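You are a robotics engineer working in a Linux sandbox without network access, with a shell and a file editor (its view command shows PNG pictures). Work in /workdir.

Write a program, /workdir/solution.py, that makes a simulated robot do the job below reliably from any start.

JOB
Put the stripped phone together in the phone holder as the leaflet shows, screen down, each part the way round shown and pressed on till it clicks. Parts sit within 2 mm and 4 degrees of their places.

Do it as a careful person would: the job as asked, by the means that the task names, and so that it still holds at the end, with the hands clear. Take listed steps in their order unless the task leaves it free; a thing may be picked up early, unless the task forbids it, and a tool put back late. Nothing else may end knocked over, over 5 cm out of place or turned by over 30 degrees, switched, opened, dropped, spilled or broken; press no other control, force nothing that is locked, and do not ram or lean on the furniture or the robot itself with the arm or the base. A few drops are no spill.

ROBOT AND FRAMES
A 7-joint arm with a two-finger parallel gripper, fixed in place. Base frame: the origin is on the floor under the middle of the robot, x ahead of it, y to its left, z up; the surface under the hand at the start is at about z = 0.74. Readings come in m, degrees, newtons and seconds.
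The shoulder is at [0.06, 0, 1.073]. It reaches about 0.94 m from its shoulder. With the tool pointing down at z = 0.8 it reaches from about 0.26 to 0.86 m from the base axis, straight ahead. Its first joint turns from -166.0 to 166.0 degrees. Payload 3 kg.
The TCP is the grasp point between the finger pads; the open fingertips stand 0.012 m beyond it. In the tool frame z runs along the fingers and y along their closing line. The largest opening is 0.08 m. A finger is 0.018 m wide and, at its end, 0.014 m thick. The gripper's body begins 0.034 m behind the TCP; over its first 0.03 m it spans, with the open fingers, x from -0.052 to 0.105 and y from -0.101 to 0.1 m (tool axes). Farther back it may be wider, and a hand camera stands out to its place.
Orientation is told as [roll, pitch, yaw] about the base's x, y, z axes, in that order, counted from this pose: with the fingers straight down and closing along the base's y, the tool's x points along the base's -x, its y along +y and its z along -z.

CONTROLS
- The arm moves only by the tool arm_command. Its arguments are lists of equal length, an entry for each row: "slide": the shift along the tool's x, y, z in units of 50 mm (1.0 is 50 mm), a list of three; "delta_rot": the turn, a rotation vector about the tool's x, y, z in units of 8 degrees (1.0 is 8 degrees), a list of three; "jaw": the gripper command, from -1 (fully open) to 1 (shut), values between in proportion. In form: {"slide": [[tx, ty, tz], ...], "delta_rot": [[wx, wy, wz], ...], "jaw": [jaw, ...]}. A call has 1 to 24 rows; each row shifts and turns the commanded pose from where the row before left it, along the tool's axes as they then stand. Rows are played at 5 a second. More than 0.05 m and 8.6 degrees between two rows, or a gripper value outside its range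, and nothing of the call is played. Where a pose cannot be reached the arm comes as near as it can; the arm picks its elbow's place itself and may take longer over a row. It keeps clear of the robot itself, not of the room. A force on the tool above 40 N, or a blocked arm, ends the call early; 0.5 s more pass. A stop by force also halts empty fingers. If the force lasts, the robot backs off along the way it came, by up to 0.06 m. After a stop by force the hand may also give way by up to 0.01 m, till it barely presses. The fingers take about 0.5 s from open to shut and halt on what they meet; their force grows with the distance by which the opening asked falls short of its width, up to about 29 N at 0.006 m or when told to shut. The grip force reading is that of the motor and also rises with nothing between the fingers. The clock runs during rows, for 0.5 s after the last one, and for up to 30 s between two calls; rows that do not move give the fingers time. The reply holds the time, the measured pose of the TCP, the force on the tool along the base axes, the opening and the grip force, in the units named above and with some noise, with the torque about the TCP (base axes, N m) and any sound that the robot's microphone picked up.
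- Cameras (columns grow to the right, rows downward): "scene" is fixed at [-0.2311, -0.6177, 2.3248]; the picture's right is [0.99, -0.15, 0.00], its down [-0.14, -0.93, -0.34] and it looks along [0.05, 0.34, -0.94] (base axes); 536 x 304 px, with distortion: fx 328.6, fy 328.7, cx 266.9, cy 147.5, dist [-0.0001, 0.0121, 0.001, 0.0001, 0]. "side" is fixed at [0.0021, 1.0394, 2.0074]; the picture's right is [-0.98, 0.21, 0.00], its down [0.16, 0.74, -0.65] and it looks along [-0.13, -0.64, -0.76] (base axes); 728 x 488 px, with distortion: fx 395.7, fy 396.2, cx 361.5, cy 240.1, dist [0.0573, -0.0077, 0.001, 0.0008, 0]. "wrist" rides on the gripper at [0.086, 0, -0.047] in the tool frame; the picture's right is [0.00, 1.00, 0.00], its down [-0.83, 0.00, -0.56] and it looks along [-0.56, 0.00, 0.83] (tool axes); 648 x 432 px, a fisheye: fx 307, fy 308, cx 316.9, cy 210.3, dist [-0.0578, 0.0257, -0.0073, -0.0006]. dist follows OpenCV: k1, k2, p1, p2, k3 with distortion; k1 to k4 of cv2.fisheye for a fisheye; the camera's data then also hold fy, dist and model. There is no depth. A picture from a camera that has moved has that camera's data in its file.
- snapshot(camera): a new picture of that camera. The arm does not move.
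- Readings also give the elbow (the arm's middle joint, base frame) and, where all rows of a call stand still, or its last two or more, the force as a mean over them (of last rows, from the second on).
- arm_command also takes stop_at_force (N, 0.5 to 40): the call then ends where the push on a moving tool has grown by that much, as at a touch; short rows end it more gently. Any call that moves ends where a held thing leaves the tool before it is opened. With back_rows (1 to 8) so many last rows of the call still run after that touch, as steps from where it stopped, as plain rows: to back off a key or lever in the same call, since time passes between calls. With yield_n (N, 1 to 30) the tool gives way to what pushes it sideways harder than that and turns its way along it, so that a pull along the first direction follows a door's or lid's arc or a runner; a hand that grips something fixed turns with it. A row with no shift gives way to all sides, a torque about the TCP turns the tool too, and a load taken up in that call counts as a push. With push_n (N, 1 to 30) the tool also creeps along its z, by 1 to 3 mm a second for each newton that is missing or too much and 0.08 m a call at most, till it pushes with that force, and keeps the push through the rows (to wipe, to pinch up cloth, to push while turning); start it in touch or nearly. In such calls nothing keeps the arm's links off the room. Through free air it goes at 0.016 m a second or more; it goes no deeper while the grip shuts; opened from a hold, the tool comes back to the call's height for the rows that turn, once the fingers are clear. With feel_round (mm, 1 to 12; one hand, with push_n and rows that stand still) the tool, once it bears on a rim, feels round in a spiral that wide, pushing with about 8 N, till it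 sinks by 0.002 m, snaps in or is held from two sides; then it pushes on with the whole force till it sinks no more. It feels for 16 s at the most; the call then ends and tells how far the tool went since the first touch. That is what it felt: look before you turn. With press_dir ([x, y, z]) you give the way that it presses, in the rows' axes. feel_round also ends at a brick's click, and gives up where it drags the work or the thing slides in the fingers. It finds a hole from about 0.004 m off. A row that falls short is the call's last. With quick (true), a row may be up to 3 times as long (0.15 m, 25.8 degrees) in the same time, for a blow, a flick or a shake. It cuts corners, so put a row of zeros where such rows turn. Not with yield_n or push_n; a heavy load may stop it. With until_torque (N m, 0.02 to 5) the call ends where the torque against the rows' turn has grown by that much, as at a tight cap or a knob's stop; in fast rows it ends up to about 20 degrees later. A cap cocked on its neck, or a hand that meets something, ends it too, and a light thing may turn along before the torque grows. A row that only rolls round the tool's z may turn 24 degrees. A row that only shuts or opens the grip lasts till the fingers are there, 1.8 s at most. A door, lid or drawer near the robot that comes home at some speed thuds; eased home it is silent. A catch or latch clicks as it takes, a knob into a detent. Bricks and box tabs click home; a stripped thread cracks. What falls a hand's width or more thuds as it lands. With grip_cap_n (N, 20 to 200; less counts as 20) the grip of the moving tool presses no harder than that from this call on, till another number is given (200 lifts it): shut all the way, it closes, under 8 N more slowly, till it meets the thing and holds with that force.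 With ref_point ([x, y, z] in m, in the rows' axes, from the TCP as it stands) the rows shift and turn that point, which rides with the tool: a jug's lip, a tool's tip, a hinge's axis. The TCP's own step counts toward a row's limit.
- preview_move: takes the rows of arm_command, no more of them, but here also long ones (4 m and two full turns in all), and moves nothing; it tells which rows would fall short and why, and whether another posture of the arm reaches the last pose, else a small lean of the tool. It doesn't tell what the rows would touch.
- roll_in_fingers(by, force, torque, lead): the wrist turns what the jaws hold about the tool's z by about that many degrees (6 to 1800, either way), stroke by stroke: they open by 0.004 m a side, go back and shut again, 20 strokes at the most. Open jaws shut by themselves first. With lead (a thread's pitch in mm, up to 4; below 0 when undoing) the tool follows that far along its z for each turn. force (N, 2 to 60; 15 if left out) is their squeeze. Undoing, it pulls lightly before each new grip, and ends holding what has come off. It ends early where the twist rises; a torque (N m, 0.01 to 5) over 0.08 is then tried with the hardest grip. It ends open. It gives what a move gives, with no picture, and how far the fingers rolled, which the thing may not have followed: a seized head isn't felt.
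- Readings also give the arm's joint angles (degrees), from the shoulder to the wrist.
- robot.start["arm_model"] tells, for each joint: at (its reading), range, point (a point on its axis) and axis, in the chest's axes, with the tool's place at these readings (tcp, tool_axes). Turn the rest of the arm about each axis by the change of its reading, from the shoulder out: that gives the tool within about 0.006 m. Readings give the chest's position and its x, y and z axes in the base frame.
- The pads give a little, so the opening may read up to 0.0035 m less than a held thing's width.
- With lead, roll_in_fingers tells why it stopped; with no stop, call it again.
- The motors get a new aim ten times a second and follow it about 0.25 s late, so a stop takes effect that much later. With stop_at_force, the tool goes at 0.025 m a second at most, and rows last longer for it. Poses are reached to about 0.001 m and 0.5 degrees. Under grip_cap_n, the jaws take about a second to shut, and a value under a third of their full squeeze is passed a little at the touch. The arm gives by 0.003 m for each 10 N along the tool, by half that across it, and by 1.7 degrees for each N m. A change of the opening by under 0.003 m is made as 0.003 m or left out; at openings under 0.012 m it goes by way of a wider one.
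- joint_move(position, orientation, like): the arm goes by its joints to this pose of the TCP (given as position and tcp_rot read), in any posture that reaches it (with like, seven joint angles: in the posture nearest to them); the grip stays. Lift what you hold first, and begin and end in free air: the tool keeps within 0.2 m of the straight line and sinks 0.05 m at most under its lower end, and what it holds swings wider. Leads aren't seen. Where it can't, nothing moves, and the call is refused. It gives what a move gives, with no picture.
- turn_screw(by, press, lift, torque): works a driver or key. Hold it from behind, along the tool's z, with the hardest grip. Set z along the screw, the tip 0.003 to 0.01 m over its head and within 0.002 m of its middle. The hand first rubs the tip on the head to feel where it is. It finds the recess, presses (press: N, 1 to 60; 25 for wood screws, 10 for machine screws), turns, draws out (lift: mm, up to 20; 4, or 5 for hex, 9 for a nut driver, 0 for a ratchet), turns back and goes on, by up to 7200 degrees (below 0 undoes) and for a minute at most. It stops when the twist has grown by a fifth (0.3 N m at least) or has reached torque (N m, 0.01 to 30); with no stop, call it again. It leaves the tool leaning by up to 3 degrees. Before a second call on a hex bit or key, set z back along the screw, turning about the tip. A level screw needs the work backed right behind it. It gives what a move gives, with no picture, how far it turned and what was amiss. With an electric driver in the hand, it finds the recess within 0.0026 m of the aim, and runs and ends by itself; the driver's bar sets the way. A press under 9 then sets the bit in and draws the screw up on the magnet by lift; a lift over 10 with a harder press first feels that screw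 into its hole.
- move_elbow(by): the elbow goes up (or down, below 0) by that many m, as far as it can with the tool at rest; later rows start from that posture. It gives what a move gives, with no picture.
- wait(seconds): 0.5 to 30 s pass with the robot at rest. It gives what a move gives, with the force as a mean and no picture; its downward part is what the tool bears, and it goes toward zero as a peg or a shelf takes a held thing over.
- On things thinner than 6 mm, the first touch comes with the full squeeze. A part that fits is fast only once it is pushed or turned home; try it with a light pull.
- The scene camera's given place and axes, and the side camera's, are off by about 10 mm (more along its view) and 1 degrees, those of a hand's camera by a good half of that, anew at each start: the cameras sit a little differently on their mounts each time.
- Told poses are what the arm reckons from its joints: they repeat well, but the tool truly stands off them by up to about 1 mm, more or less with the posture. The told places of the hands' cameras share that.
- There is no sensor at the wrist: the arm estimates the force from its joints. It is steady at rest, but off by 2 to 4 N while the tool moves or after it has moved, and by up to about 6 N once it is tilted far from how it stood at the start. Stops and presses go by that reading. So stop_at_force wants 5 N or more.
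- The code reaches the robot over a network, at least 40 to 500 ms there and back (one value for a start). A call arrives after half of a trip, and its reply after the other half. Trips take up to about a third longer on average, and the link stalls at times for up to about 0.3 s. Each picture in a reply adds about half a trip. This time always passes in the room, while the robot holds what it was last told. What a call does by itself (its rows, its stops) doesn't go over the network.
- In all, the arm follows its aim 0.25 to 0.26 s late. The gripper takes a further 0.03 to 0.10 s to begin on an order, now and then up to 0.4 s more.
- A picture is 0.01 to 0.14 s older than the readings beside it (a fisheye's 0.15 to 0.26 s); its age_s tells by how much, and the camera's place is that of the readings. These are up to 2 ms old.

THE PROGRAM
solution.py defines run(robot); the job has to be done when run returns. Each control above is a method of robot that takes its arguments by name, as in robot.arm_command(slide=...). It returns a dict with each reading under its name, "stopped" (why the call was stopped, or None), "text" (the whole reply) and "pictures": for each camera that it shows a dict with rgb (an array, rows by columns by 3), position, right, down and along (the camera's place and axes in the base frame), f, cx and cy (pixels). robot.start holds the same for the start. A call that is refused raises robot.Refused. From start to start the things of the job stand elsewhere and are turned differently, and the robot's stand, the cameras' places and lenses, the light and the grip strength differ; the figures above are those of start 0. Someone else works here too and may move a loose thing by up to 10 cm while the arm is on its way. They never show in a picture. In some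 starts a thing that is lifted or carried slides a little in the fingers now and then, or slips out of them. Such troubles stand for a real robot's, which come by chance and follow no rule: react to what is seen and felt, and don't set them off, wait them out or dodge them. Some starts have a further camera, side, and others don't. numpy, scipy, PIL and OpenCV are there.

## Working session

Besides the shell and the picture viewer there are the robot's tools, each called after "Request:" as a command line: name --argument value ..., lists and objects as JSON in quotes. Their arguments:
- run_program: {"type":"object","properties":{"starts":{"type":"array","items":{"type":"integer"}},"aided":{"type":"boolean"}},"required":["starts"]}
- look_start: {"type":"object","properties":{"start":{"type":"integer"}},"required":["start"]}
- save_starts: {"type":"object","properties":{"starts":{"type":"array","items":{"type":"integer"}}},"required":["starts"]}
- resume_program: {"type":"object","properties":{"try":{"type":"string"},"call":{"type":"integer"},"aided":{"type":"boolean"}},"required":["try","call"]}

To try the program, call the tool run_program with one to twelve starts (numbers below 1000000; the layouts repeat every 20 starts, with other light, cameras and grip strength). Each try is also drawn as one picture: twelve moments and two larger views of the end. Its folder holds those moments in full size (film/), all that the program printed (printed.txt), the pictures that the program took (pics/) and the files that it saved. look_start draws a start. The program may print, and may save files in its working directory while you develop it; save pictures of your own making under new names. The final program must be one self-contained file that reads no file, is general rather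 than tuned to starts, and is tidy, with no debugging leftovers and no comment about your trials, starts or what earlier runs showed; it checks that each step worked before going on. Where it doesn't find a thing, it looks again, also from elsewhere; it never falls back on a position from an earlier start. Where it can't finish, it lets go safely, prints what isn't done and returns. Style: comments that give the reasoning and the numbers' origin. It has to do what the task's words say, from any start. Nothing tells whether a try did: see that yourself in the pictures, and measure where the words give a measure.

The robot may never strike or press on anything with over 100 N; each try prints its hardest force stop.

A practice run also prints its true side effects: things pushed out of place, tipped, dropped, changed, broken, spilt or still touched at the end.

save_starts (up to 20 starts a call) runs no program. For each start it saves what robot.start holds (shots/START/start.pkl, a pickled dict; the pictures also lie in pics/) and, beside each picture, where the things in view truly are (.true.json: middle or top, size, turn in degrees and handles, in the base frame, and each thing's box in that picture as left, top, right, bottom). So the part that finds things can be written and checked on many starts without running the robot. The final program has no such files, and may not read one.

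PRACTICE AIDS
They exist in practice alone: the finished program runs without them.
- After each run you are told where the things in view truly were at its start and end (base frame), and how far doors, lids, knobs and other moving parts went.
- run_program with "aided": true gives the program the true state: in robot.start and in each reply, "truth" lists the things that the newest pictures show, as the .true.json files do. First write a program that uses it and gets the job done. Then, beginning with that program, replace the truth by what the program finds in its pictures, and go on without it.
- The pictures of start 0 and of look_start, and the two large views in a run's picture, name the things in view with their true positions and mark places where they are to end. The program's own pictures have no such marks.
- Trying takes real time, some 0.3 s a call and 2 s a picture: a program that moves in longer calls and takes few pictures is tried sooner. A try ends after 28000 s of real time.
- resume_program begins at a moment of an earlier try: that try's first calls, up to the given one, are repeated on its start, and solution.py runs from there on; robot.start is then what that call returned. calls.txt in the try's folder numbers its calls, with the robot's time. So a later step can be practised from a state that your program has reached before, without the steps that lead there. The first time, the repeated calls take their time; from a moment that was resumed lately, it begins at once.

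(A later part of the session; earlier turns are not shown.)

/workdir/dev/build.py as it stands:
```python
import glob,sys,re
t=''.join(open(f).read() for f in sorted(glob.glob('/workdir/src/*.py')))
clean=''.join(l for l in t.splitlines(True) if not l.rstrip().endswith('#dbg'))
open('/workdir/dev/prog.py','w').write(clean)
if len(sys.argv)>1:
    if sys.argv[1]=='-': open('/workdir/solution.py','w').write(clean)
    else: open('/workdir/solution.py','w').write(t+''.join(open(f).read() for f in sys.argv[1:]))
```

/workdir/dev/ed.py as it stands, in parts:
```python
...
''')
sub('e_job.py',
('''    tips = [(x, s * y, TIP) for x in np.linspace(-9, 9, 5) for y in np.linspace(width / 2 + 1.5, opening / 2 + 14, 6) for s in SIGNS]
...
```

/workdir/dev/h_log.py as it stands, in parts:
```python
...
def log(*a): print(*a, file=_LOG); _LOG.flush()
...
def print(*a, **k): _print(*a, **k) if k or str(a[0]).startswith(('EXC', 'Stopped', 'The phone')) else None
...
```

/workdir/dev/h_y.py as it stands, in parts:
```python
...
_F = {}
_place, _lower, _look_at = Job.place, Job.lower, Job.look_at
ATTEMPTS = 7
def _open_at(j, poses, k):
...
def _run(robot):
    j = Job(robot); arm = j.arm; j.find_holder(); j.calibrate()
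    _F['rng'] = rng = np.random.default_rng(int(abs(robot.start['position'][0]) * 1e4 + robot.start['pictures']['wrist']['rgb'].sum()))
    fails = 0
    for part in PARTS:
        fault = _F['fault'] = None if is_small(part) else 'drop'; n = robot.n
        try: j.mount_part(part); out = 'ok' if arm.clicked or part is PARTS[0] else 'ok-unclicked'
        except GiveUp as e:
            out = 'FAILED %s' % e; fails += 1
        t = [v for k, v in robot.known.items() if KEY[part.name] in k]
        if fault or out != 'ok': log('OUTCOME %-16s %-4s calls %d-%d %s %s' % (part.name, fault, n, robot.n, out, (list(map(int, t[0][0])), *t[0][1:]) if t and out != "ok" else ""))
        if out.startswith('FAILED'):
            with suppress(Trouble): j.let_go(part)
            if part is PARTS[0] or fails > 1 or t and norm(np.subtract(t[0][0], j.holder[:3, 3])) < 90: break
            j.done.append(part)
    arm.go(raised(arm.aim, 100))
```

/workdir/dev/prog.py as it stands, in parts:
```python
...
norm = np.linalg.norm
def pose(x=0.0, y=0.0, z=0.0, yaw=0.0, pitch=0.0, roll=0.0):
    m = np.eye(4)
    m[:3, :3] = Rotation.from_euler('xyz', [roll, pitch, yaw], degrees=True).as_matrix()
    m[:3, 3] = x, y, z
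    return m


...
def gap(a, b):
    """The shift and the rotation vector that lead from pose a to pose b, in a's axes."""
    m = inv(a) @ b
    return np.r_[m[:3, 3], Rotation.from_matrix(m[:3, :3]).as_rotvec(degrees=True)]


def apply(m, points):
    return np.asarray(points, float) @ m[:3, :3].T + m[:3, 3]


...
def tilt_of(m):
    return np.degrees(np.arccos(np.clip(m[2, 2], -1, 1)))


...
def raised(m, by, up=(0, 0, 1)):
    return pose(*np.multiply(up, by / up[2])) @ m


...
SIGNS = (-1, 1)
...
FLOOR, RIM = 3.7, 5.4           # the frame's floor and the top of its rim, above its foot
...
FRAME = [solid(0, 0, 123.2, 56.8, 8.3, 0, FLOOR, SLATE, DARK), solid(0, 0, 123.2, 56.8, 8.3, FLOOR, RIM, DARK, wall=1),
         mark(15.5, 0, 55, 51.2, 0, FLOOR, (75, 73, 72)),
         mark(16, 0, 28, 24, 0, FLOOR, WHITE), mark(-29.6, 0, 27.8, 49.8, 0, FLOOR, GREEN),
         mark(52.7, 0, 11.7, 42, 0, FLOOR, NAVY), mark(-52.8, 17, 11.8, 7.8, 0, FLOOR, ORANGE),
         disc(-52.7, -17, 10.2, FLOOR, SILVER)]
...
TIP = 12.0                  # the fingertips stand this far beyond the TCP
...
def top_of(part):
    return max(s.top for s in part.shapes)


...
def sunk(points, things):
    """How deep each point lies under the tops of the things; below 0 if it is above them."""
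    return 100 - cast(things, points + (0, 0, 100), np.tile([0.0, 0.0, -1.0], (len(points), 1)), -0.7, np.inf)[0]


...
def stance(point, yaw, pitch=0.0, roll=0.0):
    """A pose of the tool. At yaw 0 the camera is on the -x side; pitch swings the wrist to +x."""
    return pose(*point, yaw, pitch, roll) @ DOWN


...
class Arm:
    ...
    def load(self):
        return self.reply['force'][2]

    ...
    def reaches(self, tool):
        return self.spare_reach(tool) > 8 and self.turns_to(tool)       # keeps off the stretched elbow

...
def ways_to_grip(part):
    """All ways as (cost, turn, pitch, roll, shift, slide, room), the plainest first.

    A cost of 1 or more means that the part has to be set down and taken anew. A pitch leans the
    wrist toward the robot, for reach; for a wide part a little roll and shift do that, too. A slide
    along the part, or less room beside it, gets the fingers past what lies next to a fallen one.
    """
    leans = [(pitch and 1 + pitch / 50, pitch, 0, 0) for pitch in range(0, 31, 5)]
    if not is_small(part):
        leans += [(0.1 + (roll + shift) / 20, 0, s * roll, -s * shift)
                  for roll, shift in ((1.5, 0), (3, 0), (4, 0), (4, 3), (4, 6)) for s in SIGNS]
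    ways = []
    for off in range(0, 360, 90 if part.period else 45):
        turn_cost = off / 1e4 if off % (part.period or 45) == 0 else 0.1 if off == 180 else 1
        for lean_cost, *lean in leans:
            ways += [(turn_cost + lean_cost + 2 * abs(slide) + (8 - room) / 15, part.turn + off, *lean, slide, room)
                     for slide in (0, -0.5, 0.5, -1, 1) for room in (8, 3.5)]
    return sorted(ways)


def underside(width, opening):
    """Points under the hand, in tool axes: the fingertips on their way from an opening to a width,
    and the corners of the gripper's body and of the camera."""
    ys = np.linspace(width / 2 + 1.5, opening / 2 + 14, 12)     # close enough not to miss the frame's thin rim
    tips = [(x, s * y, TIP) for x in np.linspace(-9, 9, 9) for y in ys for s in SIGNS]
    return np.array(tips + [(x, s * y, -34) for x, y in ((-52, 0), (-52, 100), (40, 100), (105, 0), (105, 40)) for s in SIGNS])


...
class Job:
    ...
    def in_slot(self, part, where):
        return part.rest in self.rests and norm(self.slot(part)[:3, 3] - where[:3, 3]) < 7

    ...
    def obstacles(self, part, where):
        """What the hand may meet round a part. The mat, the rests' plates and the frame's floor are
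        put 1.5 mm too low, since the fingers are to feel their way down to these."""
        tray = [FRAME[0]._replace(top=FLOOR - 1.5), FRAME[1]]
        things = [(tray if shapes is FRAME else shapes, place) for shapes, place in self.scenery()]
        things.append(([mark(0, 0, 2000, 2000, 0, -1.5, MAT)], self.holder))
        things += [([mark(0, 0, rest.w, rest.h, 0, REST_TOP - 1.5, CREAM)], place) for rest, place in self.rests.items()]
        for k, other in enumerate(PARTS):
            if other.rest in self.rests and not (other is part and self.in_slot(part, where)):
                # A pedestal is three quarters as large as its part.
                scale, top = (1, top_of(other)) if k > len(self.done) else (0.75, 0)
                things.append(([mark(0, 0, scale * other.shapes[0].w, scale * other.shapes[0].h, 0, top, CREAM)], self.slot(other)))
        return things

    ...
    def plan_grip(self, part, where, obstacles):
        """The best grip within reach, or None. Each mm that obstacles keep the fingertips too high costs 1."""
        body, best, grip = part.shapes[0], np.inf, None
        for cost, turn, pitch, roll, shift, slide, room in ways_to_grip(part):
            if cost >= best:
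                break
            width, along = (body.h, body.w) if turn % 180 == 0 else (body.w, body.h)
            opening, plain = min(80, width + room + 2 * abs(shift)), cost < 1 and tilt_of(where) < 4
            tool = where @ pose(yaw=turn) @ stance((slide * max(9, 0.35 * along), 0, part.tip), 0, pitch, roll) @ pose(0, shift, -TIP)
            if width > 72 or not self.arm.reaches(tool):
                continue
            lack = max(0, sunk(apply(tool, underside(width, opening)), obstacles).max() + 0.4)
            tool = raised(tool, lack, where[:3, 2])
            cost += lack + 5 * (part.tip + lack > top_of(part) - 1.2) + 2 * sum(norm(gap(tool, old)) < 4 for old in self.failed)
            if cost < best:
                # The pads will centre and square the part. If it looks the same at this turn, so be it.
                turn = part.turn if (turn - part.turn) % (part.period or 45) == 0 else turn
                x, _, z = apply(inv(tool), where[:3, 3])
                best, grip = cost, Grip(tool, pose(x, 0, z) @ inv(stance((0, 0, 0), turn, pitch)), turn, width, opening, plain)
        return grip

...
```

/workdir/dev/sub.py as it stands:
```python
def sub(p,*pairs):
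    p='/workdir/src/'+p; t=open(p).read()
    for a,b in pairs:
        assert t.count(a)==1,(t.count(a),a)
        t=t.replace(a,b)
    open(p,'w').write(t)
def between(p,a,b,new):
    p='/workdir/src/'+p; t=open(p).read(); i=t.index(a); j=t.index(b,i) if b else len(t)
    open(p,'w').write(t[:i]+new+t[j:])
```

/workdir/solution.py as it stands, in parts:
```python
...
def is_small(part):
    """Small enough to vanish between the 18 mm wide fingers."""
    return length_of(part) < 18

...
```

```bash
cd /workdir && awk '/^==== charging/{f=1} /^==== inner/{f=0} f' runs/032_start134/log.txt | grep -v 'inspect\|overview\|holder at\|descent\|recognised' | cut -c1-170 | head -70; echo ------; awk '/^==== charging/{f=1} /^==== inner/{f=0} f' runs/032_start136/log.txt | grep -v 'inspect\|overview\|holder at\|descent\|recognised' | cut -c1-170 | sed -n 14,70p
```

```text
==== charging board 387
      truth grilled earpiece [502, 386, 763] (-45.0, 0)
  grip 180 [-0.0 0.0 -1.0 | 180.0 0.0 0.0] opening 51.5 True spare 273
  gripped 42.9 of 43.5, 18 N, load -1
      truth narrow charging board [351, 433, 754] (-53.0, 1)
  in hand [-0.24 -0.16 -0.78] [ 1.61 -0.69 -0.01] 0.81
  injected at [-70.0 -37.2 40.4 | -4.0 0.1 0.1]
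  TROUBLE INJECTED drop 405
      truth square camera [514, 374, 765] (-45.0, 0)
      truth narrow charging board [442, 393, 742] (-76.0, 0)
  again [-100.4 -38.0 -0.3 | -31.3 0.0 0.2] 0.77
  grip 270 [0.0 -7.6 -0.8 | -90.0 0.0 0.0] opening 21.0 False spare 252
  gripped 12.5 of 13.0, 19 N, load 2
      truth narrow charging board [442, 393, 742] (-77.0, 0)
  in hand [-0.01 -0.13 -0.04] [-0.18  0.49 -0.12] 0.75
  TROUBLE it has to be taken anew 432
  lay aside [-0.0 -105.0 0.0 | 0.0 0.0 0.0]
  down [ 0.24  0.22  0.37 -0.    0.1   0.05] 14.2:0 13.2:0 11.7:0 10.7:0 9.7:-0 7.7:-1 6.8:-2 5.6:-0 4.7:0 3.8:-1 2.6:3 2.6:6 
      truth narrow charging board [466, 275, 742] (-45.0, 0)
  again [0.7 -104.4 0.1 | 0.6 -0.1 -0.2] 0.83
  grip 180 [-0.0 -0.0 -1.0 | 180.0 0.0 0.0] opening 51.5 True spare 301
  gripped 42.9 of 43.5, 17 N, load -0
      truth narrow charging board [463, 278, 742] (-44.0, 1)
  in hand [-0.45 -0.16 -2.85] [-0.2  -2.93  0.2 ] 0.63
      truth narrow charging board [574, 315, 783] (-45.0, 1)
  watch [-3.67  0.08  2.34] [-0.26  1.68  0.46] 0.74 opening 42.9
  TROUBLE it has slid in the fingers 475
  lay aside [-0.0 -105.0 0.0 | 0.0 0.0 0.0]
  down [ 0.24 -0.15 -0.05  0.    0.    0.05] 14.1:-2 13.1:-2 11.8:-2 11.1:-0 9.4:-1 8.5:-1 7.5:-1 5.1:1 4.3:-0 3.3:-2 3.0:1 3.0:4 3.0:7 
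      truth narrow charging board [462, 278, 742] (-45.0, 0)
  again [-4.3 -104.9 0.2 | 0.6 0.1 -0.4] 0.73
  grip 180 [0.0 -0.0 -1.0 | 180.0 0.0 0.0] opening 51.5 True spare 302
  gripped 33.8 of 43.5, 0 N, load -0
  TROUBLE it is not between the fingers 521
      truth narrow charging board [448, 290, 742] (-44.0, 0)
  again [-23.2 -105.7 0.0 | 1.0 -0.3 0.1] 0.81
  grip 180 [0.0 -0.0 -1.0 | 180.0 0.0 0.0] opening 51.5 True spare 307
  gripped 42.9 of 43.5, 17 N, load 2
      truth narrow charging board [448, 291, 742] (-44.0, 0)
  in hand [-0.31 -0.16 -0.21] [-0.1  -0.34  0.16] 0.78
      truth narrow charging board [571, 317, 784] (-45.0, 1)
  watch [-7.19  0.01  0.06] [ 0.66  0.9  -0.12] 0.73 opening 42.9
  TROUBLE it has slid in the fingers 551
  lay aside [-0.0 -105.0 0.0 | 0.0 0.0 0.0]
  down [ 0.02 -0.57  0.04  0.    0.    0.05] 14.1:-3 13.4:-2 11.1:-2 10.1:-2 9.2:-3 8.3:-3 6.8:-1 5.9:-2 5.0:-2 3.0:-1 3.0:1 3.0:4 3.0:6 
      truth narrow charging board [461, 280, 742] (-45.0, 0)
  again [-7.8 -104.4 0.1 | -0.5 1.4 -0.5] 0.75
  grip 360 [0.0 0.0 -0.6 | -0.0 0.0 0.0] opening 51.5 True spare 301
      #594 arm_command: stopped in row 2: the held thing left the tool; the commanded pose is now the measured one
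  TROUBLE the arm stopped: stopped in row 2: the held thing left the tool; the commanded pose is now the measured one 594
      truth narrow charging board [447, 294, 742] (-50.0, 0)
  again [-26.2 -103.9 0.2 | -4.8 0.2 0.2] 0.83
  grip 180 [0.0 -0.0 -1.0 | 180.0 0.0 0.0] opening 51.5 True spare 306
  gripped 42.9 of 43.5, 18 N, load 1
      truth narrow charging board [448, 294, 742] (-50.0, 0)
  in hand [ 0.05 -0.1  -0.07] [-0.41 -0.49 -0.01] 0.71
      truth narrow charging board [577, 311, 784] (-45.0, 0)
  watch [ 0.07 -0.04 -0.04] [-0.17  0.07  0.25] 0.69 opening 42.9
  down [ 0.16 -0.18 -1.85 -0.1  -0.1   0.29] 8.0:1 7.0:1 6.0:-1 5.0:2 4.9:4 
      truth phone frame [540, 349, 760] (-45.0, 0)
      truth headphone module [514, 399, 763] (-45.0, 0)
      truth narrow charging board [577, 312, 765] (-46.0, 1)
  watch [0.01 0.03 0.02] [-0.09  4.25 -0.15] 0.72 opening 42.9
      #637 arm_command: heard: snap
  press 3.0:2 1.2:1 1.1:3 0.9:5 0.8:7 -0.3:9*
  RESULT charging board proud -0.3 True
OUTCOME charging board   drop calls 387-638 ok 
------
  gripped 40.0 of 43.5, 20 N, load 2
      truth narrow charging board [397, 479, 769] (-3.0, 11)
  in hand [-0.19  1.49 -0.92] [3.75 1.1  0.04] 0.71
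  TROUBLE it has to be taken anew 460
  lay aside [0.0 -105.0 0.0 | 0.0 0.0 0.0]
  down [-0.32 -0.09  0.09 -0.2   0.   -0.2 ] 14.3:0 12.2:-0 11.2:0 10.2:-0 9.0:-0 7.9:-0 6.6:0 5.7:0 3.6:-0 3.3:-1 3.1:2 2.9:4 
      truth narrow charging board [358, 380, 742] (-44.0, 0)
  again [-0.3 -106.6 0.2 | 0.9 -0.7 0.3] 0.77
  grip 180 [-0.0 0.0 -0.9 | 180.0 0.0 0.0] opening 51.5 True spare 310
  gripped 42.9 of 43.5, 19 N, load 2
      truth narrow charging board [352, 386, 742] (-44.0, 0)
  in hand [0.05 1.33 0.61] [-0.46  2.2  -0.03] 0.26
      truth narrow charging board [464, 423, 783] (-45.0, 1)
  watch [-8.07 -1.03 -1.42] [ 0.88 -2.25 -0.07] 0.74 opening 42.9
  TROUBLE it has slid in the fingers 503
  lay aside [0.0 -105.0 0.0 | 0.0 0.0 0.0]
  down [-0.26 -0.87  0.12  0.1  -0.   -0.1 ] 13.9:-0 12.7:0 11.8:0 11.0:1 9.3:1 8.5:0 6.3:1 5.5:1 4.3:1 3.4:1 2.9:4 2.9:7 
      truth narrow charging board [353, 387, 742] (-45.0, 0)
  again [-8.3 -104.5 0.3 | 0.4 -0.0 -0.3] 0.80
  grip 180 [0.0 0.0 -1.0 | 180.0 0.0 0.0] opening 51.5 True spare 305
      #539 arm_command: stopped in row 1: the held thing left the tool; the commanded pose is now the measured one
  TROUBLE the arm stopped: stopped in row 1: the held thing left the tool; the commanded pose is now the measured one 539
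      truth narrow charging board [336, 402, 742] (-54.0, 0)
  again [-31.5 -106.5 0.4 | -9.0 0.1 0.4] 0.84
  grip 180 [-0.0 0.0 -1.0 | 180.0 0.0 0.0] opening 51.5 True spare 306
  gripped 42.9 of 43.5, 18 N, load 2
      truth narrow charging board [329, 411, 742] (-54.0, 0)
  in hand [ 0.03 -0.68 -1.16] [-1.49  1.47 -0.02] 0.22
      truth narrow charging board [463, 425, 782] (-45.0, 0)
  watch [-8.34  0.93 -0.96] [ 1.7  -4.05 -0.2 ] 0.66 opening 42.9
  TROUBLE it has slid in the fingers 570
  lay aside [0.0 -105.0 0.0 | 0.0 0.0 0.0]
  down [ 0.23  0.12 -0.39  0.   -0.1   0.1 ] 14.0:0 12.8:1 11.5:1 10.6:1 9.5:1 7.4:1 6.4:1 5.6:1 4.5:1 3.5:2 3.4:4 
      truth narrow charging board [351, 389, 742] (-45.0, 0)
  again [-12.1 -105.1 -0.6 | 0.1 0.3 -0.0] 0.76
  grip 360 [-0.0 -0.0 -0.5 | -0.0 0.0 0.0] opening 51.5 True spare 306
  gripped 42.9 of 43.5, 18 N, load 1
      truth narrow charging board [348, 391, 742] (-45.0, 0)
  in hand [0.22 0.49 1.67] [-0.33  1.13  0.3 ] 0.56
      truth narrow charging board [468, 419, 783] (-45.0, 0)
  watch [ 0.28  0.05 -0.18] [ 0.92 -1.01  0.42] 0.63 opening 42.9
  down [-0.08  0.06  0.27 -0.   -0.    0.06] 7.3:0 6.3:1 5.4:2 4.2:2 3.1:2 2.7:4 
      truth narrow charging board [469, 419, 765] (-46.0, 0)
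  watch [ 0.04 -0.02 -0.21] [-0.51 -0.1   0.28] 0.65 opening 42.9
      #645 arm_command: heard: snap
  press 3.7:-1 1.4:0 1.0:2 0.9:5 0.8:7 0.6:10 0.5:12 -0.3:12*
  RESULT charging board proud -0.3 True
OUTCOME charging board   drop calls 407-646 ok 
```

```bash
cd /workdir && grep -h 'truth' runs/03*/log.txt | awk '{ $1=""; sub(/\[.*/,""); print }' | sort | uniq -c | sort -rn; echo; python - <<'E'
import glob,re,collections,numpy as np,json
d=collections.defaultdict(list)
for f in glob.glob('runs/03*/log.txt'):
    for l in open(f):
        if l.startswith('===='): p=' '.join(l.split()[1:-1])
        if 'holder at hover' in l: d[p].append(float(l.split()[-1]))
for p,v in d.items(): print(p,len(v),np.round(np.percentile(v,[0,5,50]),2))
f=sorted(glob.glob('shots/0/pics/*scene*.true.json'))
print(f)
t=json.load(open(f[0]))
for x in (t if isinstance(t,list) else t.get('things',t)): print(str(x)[:230])
E
```

```text
    412  phone frame 
    326  headphone module 
    277  phone main board 
    248  narrow charging board 
    246  grilled earpiece 
    235  square camera 
    185  inner cover 
    177  coin motor 
    169  long loudspeaker 
    116  flat battery 
     87  phone back shell 
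     10  small parts rest 
      1  large parts rest 

frame 36 [0.7  0.73 0.82]
headphone module 31 [0.53 0.73 0.8 ]
earpiece 31 [0.59 0.66 0.78]
coin motor 31 [0.65 0.66 0.78]
camera 31 [0.79 0.81 0.96]
charging board 31 [0.31 0.42 0.79]
inner cover 21 [0.82 0.86 0.95]
main board 28 [0.65 0.7  0.82]
loudspeaker 23 [0.77 0.77 0.81]
battery 21 [0.75 0.76 0.81]
back shell 21 [0.67 0.68 0.79]
['shots/0/pics/000_scene.true.json']
{'name': 'phone frame', 'centre': [0.456, -0.368, 0.754], 'size': [0.123, 0.057, 0.006], 'yaw': -65.0, 'tilt': 0, 'foot_top_z': [0.751, 0.757], 'box': [388, 179, 413, 205]}
{'name': 'coin motor', 'centre': [0.449, 0.208, 0.753], 'size': [0.011, 0.011, 0.004], 'yaw': -88.0, 'tilt': 0, 'foot_top_z': [0.751, 0.755]}
{'name': 'grilled earpiece', 'centre': [0.451, 0.166, 0.753], 'size': [0.008, 0.013, 0.004], 'yaw': -88.0, 'tilt': 0, 'foot_top_z': [0.751, 0.755]}
{'name': 'headphone module', 'centre': [0.452, 0.124, 0.753], 'size': [0.012, 0.008, 0.004], 'yaw': -88.0, 'tilt': 0, 'foot_top_z': [0.751, 0.755]}
{'name': 'phone main board', 'centre': [0.532, 0.193, 0.753], 'size': [0.03, 0.053, 0.003], 'yaw': -88.0, 'tilt': 0, 'foot_top_z': [0.751, 0.754], 'box': [380, 85, 391, 92]}
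{'name': 'square camera', 'centre': [0.454, 0.082, 0.754], 'size': [0.011, 0.011, 0.006], 'yaw': -88.0, 'tilt': 0, 'foot_top_z': [0.751, 0.757]}
{'name': 'narrow charging board', 'centre': [0.535, 0.108, 0.753], 'size': [0.013, 0.044, 0.004], 'yaw': -88.0, 'tilt': 0, 'foot_top_z': [0.751, 0.755]}
{'name': 'inner cover', 'centre': [0.624, 0.191, 0.753], 'size': [0.045, 0.056, 0.004], 'yaw': -88.0, 'tilt': 0, 'foot_top_z': [0.751, 0.755], 'box': [396, 83, 409, 91]}
{'name': 'long loudspeaker', 'centre': [0.627, 0.111, 0.754], 'size': [0.015, 0.053, 0.006], 'yaw': -88.0, 'tilt': 0, 'foot_top_z': [0.751, 0.757], 'box': [401, 97, 412, 101]}
{'name': 'flat battery', 'centre': [0.539, -0.329, 0.754], 'size': [0.057, 0.053, 0.005], 'yaw': -65.0, 'tilt': 0, 'foot_top_z': [0.751, 0.756], 'box': [407, 174, 423, 190]}
{'name': 'phone back shell', 'centre': [0.622, -0.29, 0.755], 'size': [0.126, 0.06, 0.008], 'yaw': -65.0, 'tilt': 0, 'foot_top_z': [0.751, 0.759], 'box': [416, 159, 442, 185]}
{'name': 'large parts rest', 'centre': [0.539, -0.329, 0.749], 'size': [0.16, 0.27, 0.018], 'yaw': -65.0, 'tilt': 0, 'foot_top_z': [0.74, 0.758], 'box': [382, 155, 446, 211]}
{'name': 'phone leaflet', 'centre': [0.849, -0.094, 0.873], 'size': [0.42, 0.193, 0.265], 'yaw': -93.0, 'tilt': 0, 'foot_top_z': [0.74, 1.005], 'box': [441, 66, 521, 172]}
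{'name': 'small parts rest', 'centre': [0.543, 0.148, 0.748], 'size': [0.17, 0.25, 0.015], 'yaw': -88.0, 'tilt': 0, 'foot_top_z': [0.74, 0.755], 'box': [362, 79, 415, 114]}
```

```bash
cd /workdir && grep 'truth.*parts rest' runs/03*/log.txt | cut -c1-120; grep -B3 -A1 'holder at hover.* 0\.[34][0-9]$' runs/030*/log.txt | cut -c1-170 | head -30; python - <<'E'
import json,glob
for f in sorted(glob.glob('/workdir/shots/0/pics/*.true.json')):
    t=json.load(open(f))
    print(f,[x['name'] for x in t])
E
cat dev/h_x.py | head -60
```

```text
runs/031_start121/log.txt:      truth small parts rest [309, 588, 748] (-50.0, 0)
runs/031_start122/log.txt:      truth small parts rest [275, 521, 748] (-34.0, 0)
runs/031_start122/log.txt:      truth small parts rest [275, 521, 748] (-35.0, 0)
runs/031_start127/log.txt:      truth small parts rest [310, 517, 748] (-51.0, 0)
runs/032_start129/log.txt:      truth small parts rest [392, 578, 748] (-61.0, 0)
runs/032_start130/log.txt:      truth small parts rest [412, 532, 748] (-60.0, 0)
runs/032_start131/log.txt:      truth small parts rest [223, 530, 748] (-32.0, 0)
runs/032_start132/log.txt:      truth small parts rest [295, 494, 748] (-38.0, 0)
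runs/032_start135/log.txt:      truth small parts rest [200, 575, 748] (-50.0, 0)
runs/032_start137/log.txt:      truth large parts rest [575, 388, 749] (-71.0, 0)
runs/032_start138/log.txt:      truth small parts rest [313, 611, 748] (-38.0, 0)
KEY={'frame':'phone frame','headphone module':'headphone','earpiece':'earpiece','coin motor':'coin','main board':'main board','camera':'square camera','charging board':'charging board','inner cover':'inner cover','loudspeaker':'loudspeaker','battery':'battery','back shell':'back shell'}
_F = {}
_place, _lower, _look_at = Job.place, Job.lower, Job.look_at
def _open_at(j, grip, poses, k):
    arm = j.arm; rows = []
    for t in poses[:k + 3]: rows.append(gap(arm.aim, t)); arm.aim = t
    rows = np.array(rows); op = 1 - min(80, arm.opening + 5) / 40
    arm.reply = arm.robot.arm_command(slide=(rows[:, :3] / 50).tolist(), delta_rot=(rows[:, 3:] / 8).tolist(), jaw=[arm.jaw] * (k + 1) + [op] * (len(rows) - k - 1))
    arm.jaw = op; arm.aim = arm.here
    raise Trouble('INJECTED drop')
def _place2(j, part, before):
    arm, rng = j.arm, _F['rng']
    if _F.get('fault') == 'drop':
        _F['fault'] = None
        target = raised(j.seat(part) @ inv(j.held), 20); poses = []; aim = arm.aim
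        def fake(p, **k): poses.extend(p); arm.aim = p[-1]
        arm.play = fake; top = max(j.clear, target[2, 3])
        arm.go(raised(aim, top - aim[2, 3]), still=0); n0 = len(poses); arm.go(raised(target, top - target[2, 3]), still=0); poses += [poses[-1]] * 2
        del arm.play; arm.aim = aim
        k = int(rng.integers(0, len(poses) - 2))
        if k >= n0: arm.play(poses[:n0]); poses = poses[n0:]; k -= n0
        _open_at(j, None, poses, k)
    return _place(j, part, before)
def _lower2(j, place, above):
    arm, rng = j.arm, _F['rng']
    if above == 6 and _F.get('fault') == 'low':
        _F['fault'] = None; t = raised(place @ inv(j.held), rng.uniform(6, 20))
        _open_at(j, None, [t] * 3, 0)
    if above == 6 and _F.get('fault') == 'miss':
        _F['fault'] = None; off = rng.choice([-1, 1]) * rng.uniform(2.5, 5); log('  INJECTED miss %.1f' % off)
        place = pose(*off * (place @ inv(j.held))[:3, 0]) @ place
    return _lower(j, place, above)
def _look_at2(j, point, distance, *a):
    if distance == 180 and j.floor: raise GiveUp('not found in the first overviews')
    return _look_at(j, point, distance, *a)
Job.place, Job.lower, Job.look_at = _place2, _lower2, _look_at2
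FAULTS = ['drop', 'drop', 'drop', 'low', 'miss']
def _run(robot):
    j = Job(robot); arm = j.arm; j.find_holder(); j.calibrate()
    _F['rng'] = rng = np.random.default_rng(int(abs(robot.start['position'][0]) * 1e4 + robot.start['pictures']['wrist']['rgb'].sum()))
    for part in PARTS:
        fault = _F['fault'] = rng.choice(FAULTS); n = robot.n
        try: j.mount_part(part); out = 'ok' if arm.clicked or part is PARTS[0] else 'ok-unclicked'
        except GiveUp as e:
            out = 'FAILED %s' % e
            if part is PARTS[0]: log('OUTCOME', part.name, fault, out); return
            with suppress(Trouble): j.let_go(part)
            j.done.append(part)
        t = [v for k, v in robot.known.items() if KEY[part.name] in k]
        log('OUTCOME %-16s %-4s calls %d-%d %s %s' % (part.name, fault, n, robot.n, out, t[0][1:] if t and out != 'ok' else ''))
    arm.go(raised(arm.aim, 100))Traceback (most recent call last):
  File "<stdin>", line 4, in <module>
TypeError: string indices must be integers, not 'str'
```

```bash
cd /workdir && python - <<'E'
import json,glob
for f in sorted(glob.glob('/workdir/shots/0/pics/*.true.json')):
    t=json.load(open(f))
    if isinstance(t,dict): print(t.keys()); t=t['things']
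    print(f,[x['name'] for x in t])
    for x in t:
        if 'holder' in x['name'] or 'mat' in x['name']: print(x)
E
grep -c 'holder at hover.* 0\.[0-4][0-9]$' runs/030*/log.txt | tr '\n' ' '; grep -B12 'holder at hover.* 0\.[0-4][0-9]$' runs/03*/log.txt | grep 'grip \|hover' | cut -c1-170
```

```text
dict_keys(['time_s', 'things'])
/workdir/shots/0/pics/000_scene.true.json ['phone frame', 'coin motor', 'grilled earpiece', 'headphone module', 'phone main board', 'square camera', 'narrow charging board', 'inner cover', 'long loudspeaker', 'flat battery', 'phone back shell', 'large parts rest', 'phone leaflet', 'small parts rest']
dict_keys(['time_s', 'things'])
/workdir/shots/0/pics/000_side.true.json ['phone frame', 'coin motor', 'grilled earpiece', 'headphone module', 'phone main board', 'square camera', 'narrow charging board', 'inner cover', 'long loudspeaker', 'flat battery', 'phone back shell', 'large parts rest', 'phone leaflet', 'small parts rest']
dict_keys(['time_s', 'things'])
/workdir/shots/0/pics/000_wrist.true.json ['phone frame', 'coin motor', 'grilled earpiece', 'headphone module', 'phone main board', 'square camera', 'narrow charging board', 'inner cover', 'long loudspeaker', 'flat battery', 'phone back shell', 'large parts rest', 'phone leaflet', 'small parts rest']
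runs/030_start100/log.txt:0 runs/030_start101/log.txt:0 runs/030_start102/log.txt:0 runs/030_start111/log.txt:0 runs/030_start113/log.txt:0 runs/030_start114/log.txt:0 runs/030_start116/log.txt:0 runs/030_start117/log.txt:0 runs/030_start12/log.txt:0 runs/030_start18/log.txt:0 runs/030_start8/log.txt:0 runs/030_start9/log.txt:0 runs/031_start121/log.txt:  holder at hover [-0.44  0.18  0.15  0.    0.   -0.01] 0.45
runs/032_start130/log.txt:  holder at hover [0.45 0.67 1.22 0.   0.   0.04] 0.38
runs/032_start135/log.txt:  holder at hover [ 0.49  0.29  0.93  0.    0.   -0.37] 0.31
```

```bash
cd /workdir && cp -r src dev/src_v3 && cd dev && python - <<'E'
from sub import *
sub('e_job.py',
("""                  for roll, shift in ((1.5, 0), (3, 0), (4, 0), (4, 3), (4, 6)) for s in SIGNS]
""","""                  for roll, shift in ((1.5, 0), (3, 0), (4, 0), (4, 3), (4, 6), (18, 0)) for s in SIGNS]
"""),
("""        \"\"\"What the hand may meet round a part. The mat, the rests' plates and the frame's floor are
        put 1.5 mm too low, since the fingers are to feel their way down to these.\"\"\"
        tray = [FRAME[0]._replace(top=FLOOR - 1.5), FRAME[1]]
""","""        \"\"\"What the hand may meet round a part. The mat, the rests' plates and the frame are put a
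        little too low, since the fingers are to feel their way down to these.\"\"\"
        tray = [FRAME[0]._replace(top=FLOOR - 1.5), FRAME[1]._replace(top=RIM - 0.7)]
"""),
("""            tool = where @ pose(yaw=turn) @ stance((slide * max(9, 0.35 * along), 0, part.tip), 0, pitch, roll) @ pose(0, shift, -TIP)
            if width > 72 or not self.arm.reaches(tool):
                continue
            lack = max(0, sunk(apply(tool, underside(width, opening)), obstacles).max() + 0.4)
            tool = raised(tool, lack, where[:3, 2])
            cost += lack + 5 * (part.tip + lack > top_of(part) - 1.2) + 2 * sum(norm(gap(tool, old)) < 4 for old in self.failed)
""","""            # Off its pedestal only the rounded ends of the fingers would meet a board's thin edge,
            # and squeeze it out. So there it is taken by the shields on it, up to 7 mm narrower.
            shields = body.top < 2 and turn % 180 == 0 and not self.in_slot(part, where)
            tip = 1.1 if shields else part.tip
            upright = where @ pose(yaw=turn) @ stance((slide * max(9, 0.35 * along), 0, tip), 0)
            tool = upright @ pose(pitch=pitch) @ pose(roll=-roll) @ pose(0, shift, -TIP)
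            # A rolled hand puts one finger low, where it could catch the loose frame; so only at need.
            needless = roll and tilt_of(where) < 10 and self.arm.reaches(upright @ pose(z=-TIP))
            if needless or width > 72 or not self.arm.reaches(tool):
                continue
            lack = max(0, sunk(apply(tool, underside(width - 7 * shields, opening)), obstacles).max() + 0.4)
            tool = raised(tool, lack, where[:3, 2])
            cost += lack + 5 * (tip + lack > top_of(part) - 1.2) + 2 * sum(norm(gap(tool, old)) < 4 for old in self.failed)
"""))
E
cd .. && python dev/build.py && python - <<'E'
import sys; sys.path.insert(0,'dev')
from prog import *
a=stance((1,2,3),0,10,4); b=stance((1,2,3),0)@pose(pitch=10)@pose(roll=-4)
print(np.abs(a-b).max())
E
```

```text
1.1102230246251565e-16
```

```bash
cd /workdir && python - <<'E'
t=open('dev/h_y.py').read()
t=t.replace("ATTEMPTS = 7","ATTEMPTS = 12")
t=t.replace("""    if _F.get('fault') == 'drop':
        _F['fault'] = None
""","""    if _F.get('fault'):
        _F['fault'] -= 1
""")
t=t.replace("fault = _F['fault'] = None if is_small(part) else 'drop'; n = robot.n","fault = _F['fault'] = {'main board': 2, 'charging board': 3}.get(part.name); n = robot.n\n        if part.name == 'inner cover': break")
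open('dev/h_z.py','w').write(t)
E
python dev/build.py dev/h_log.py dev/h_z.py && python -c "import ast;ast.parse(open('solution.py').read())"
```

```text
(no output)
```

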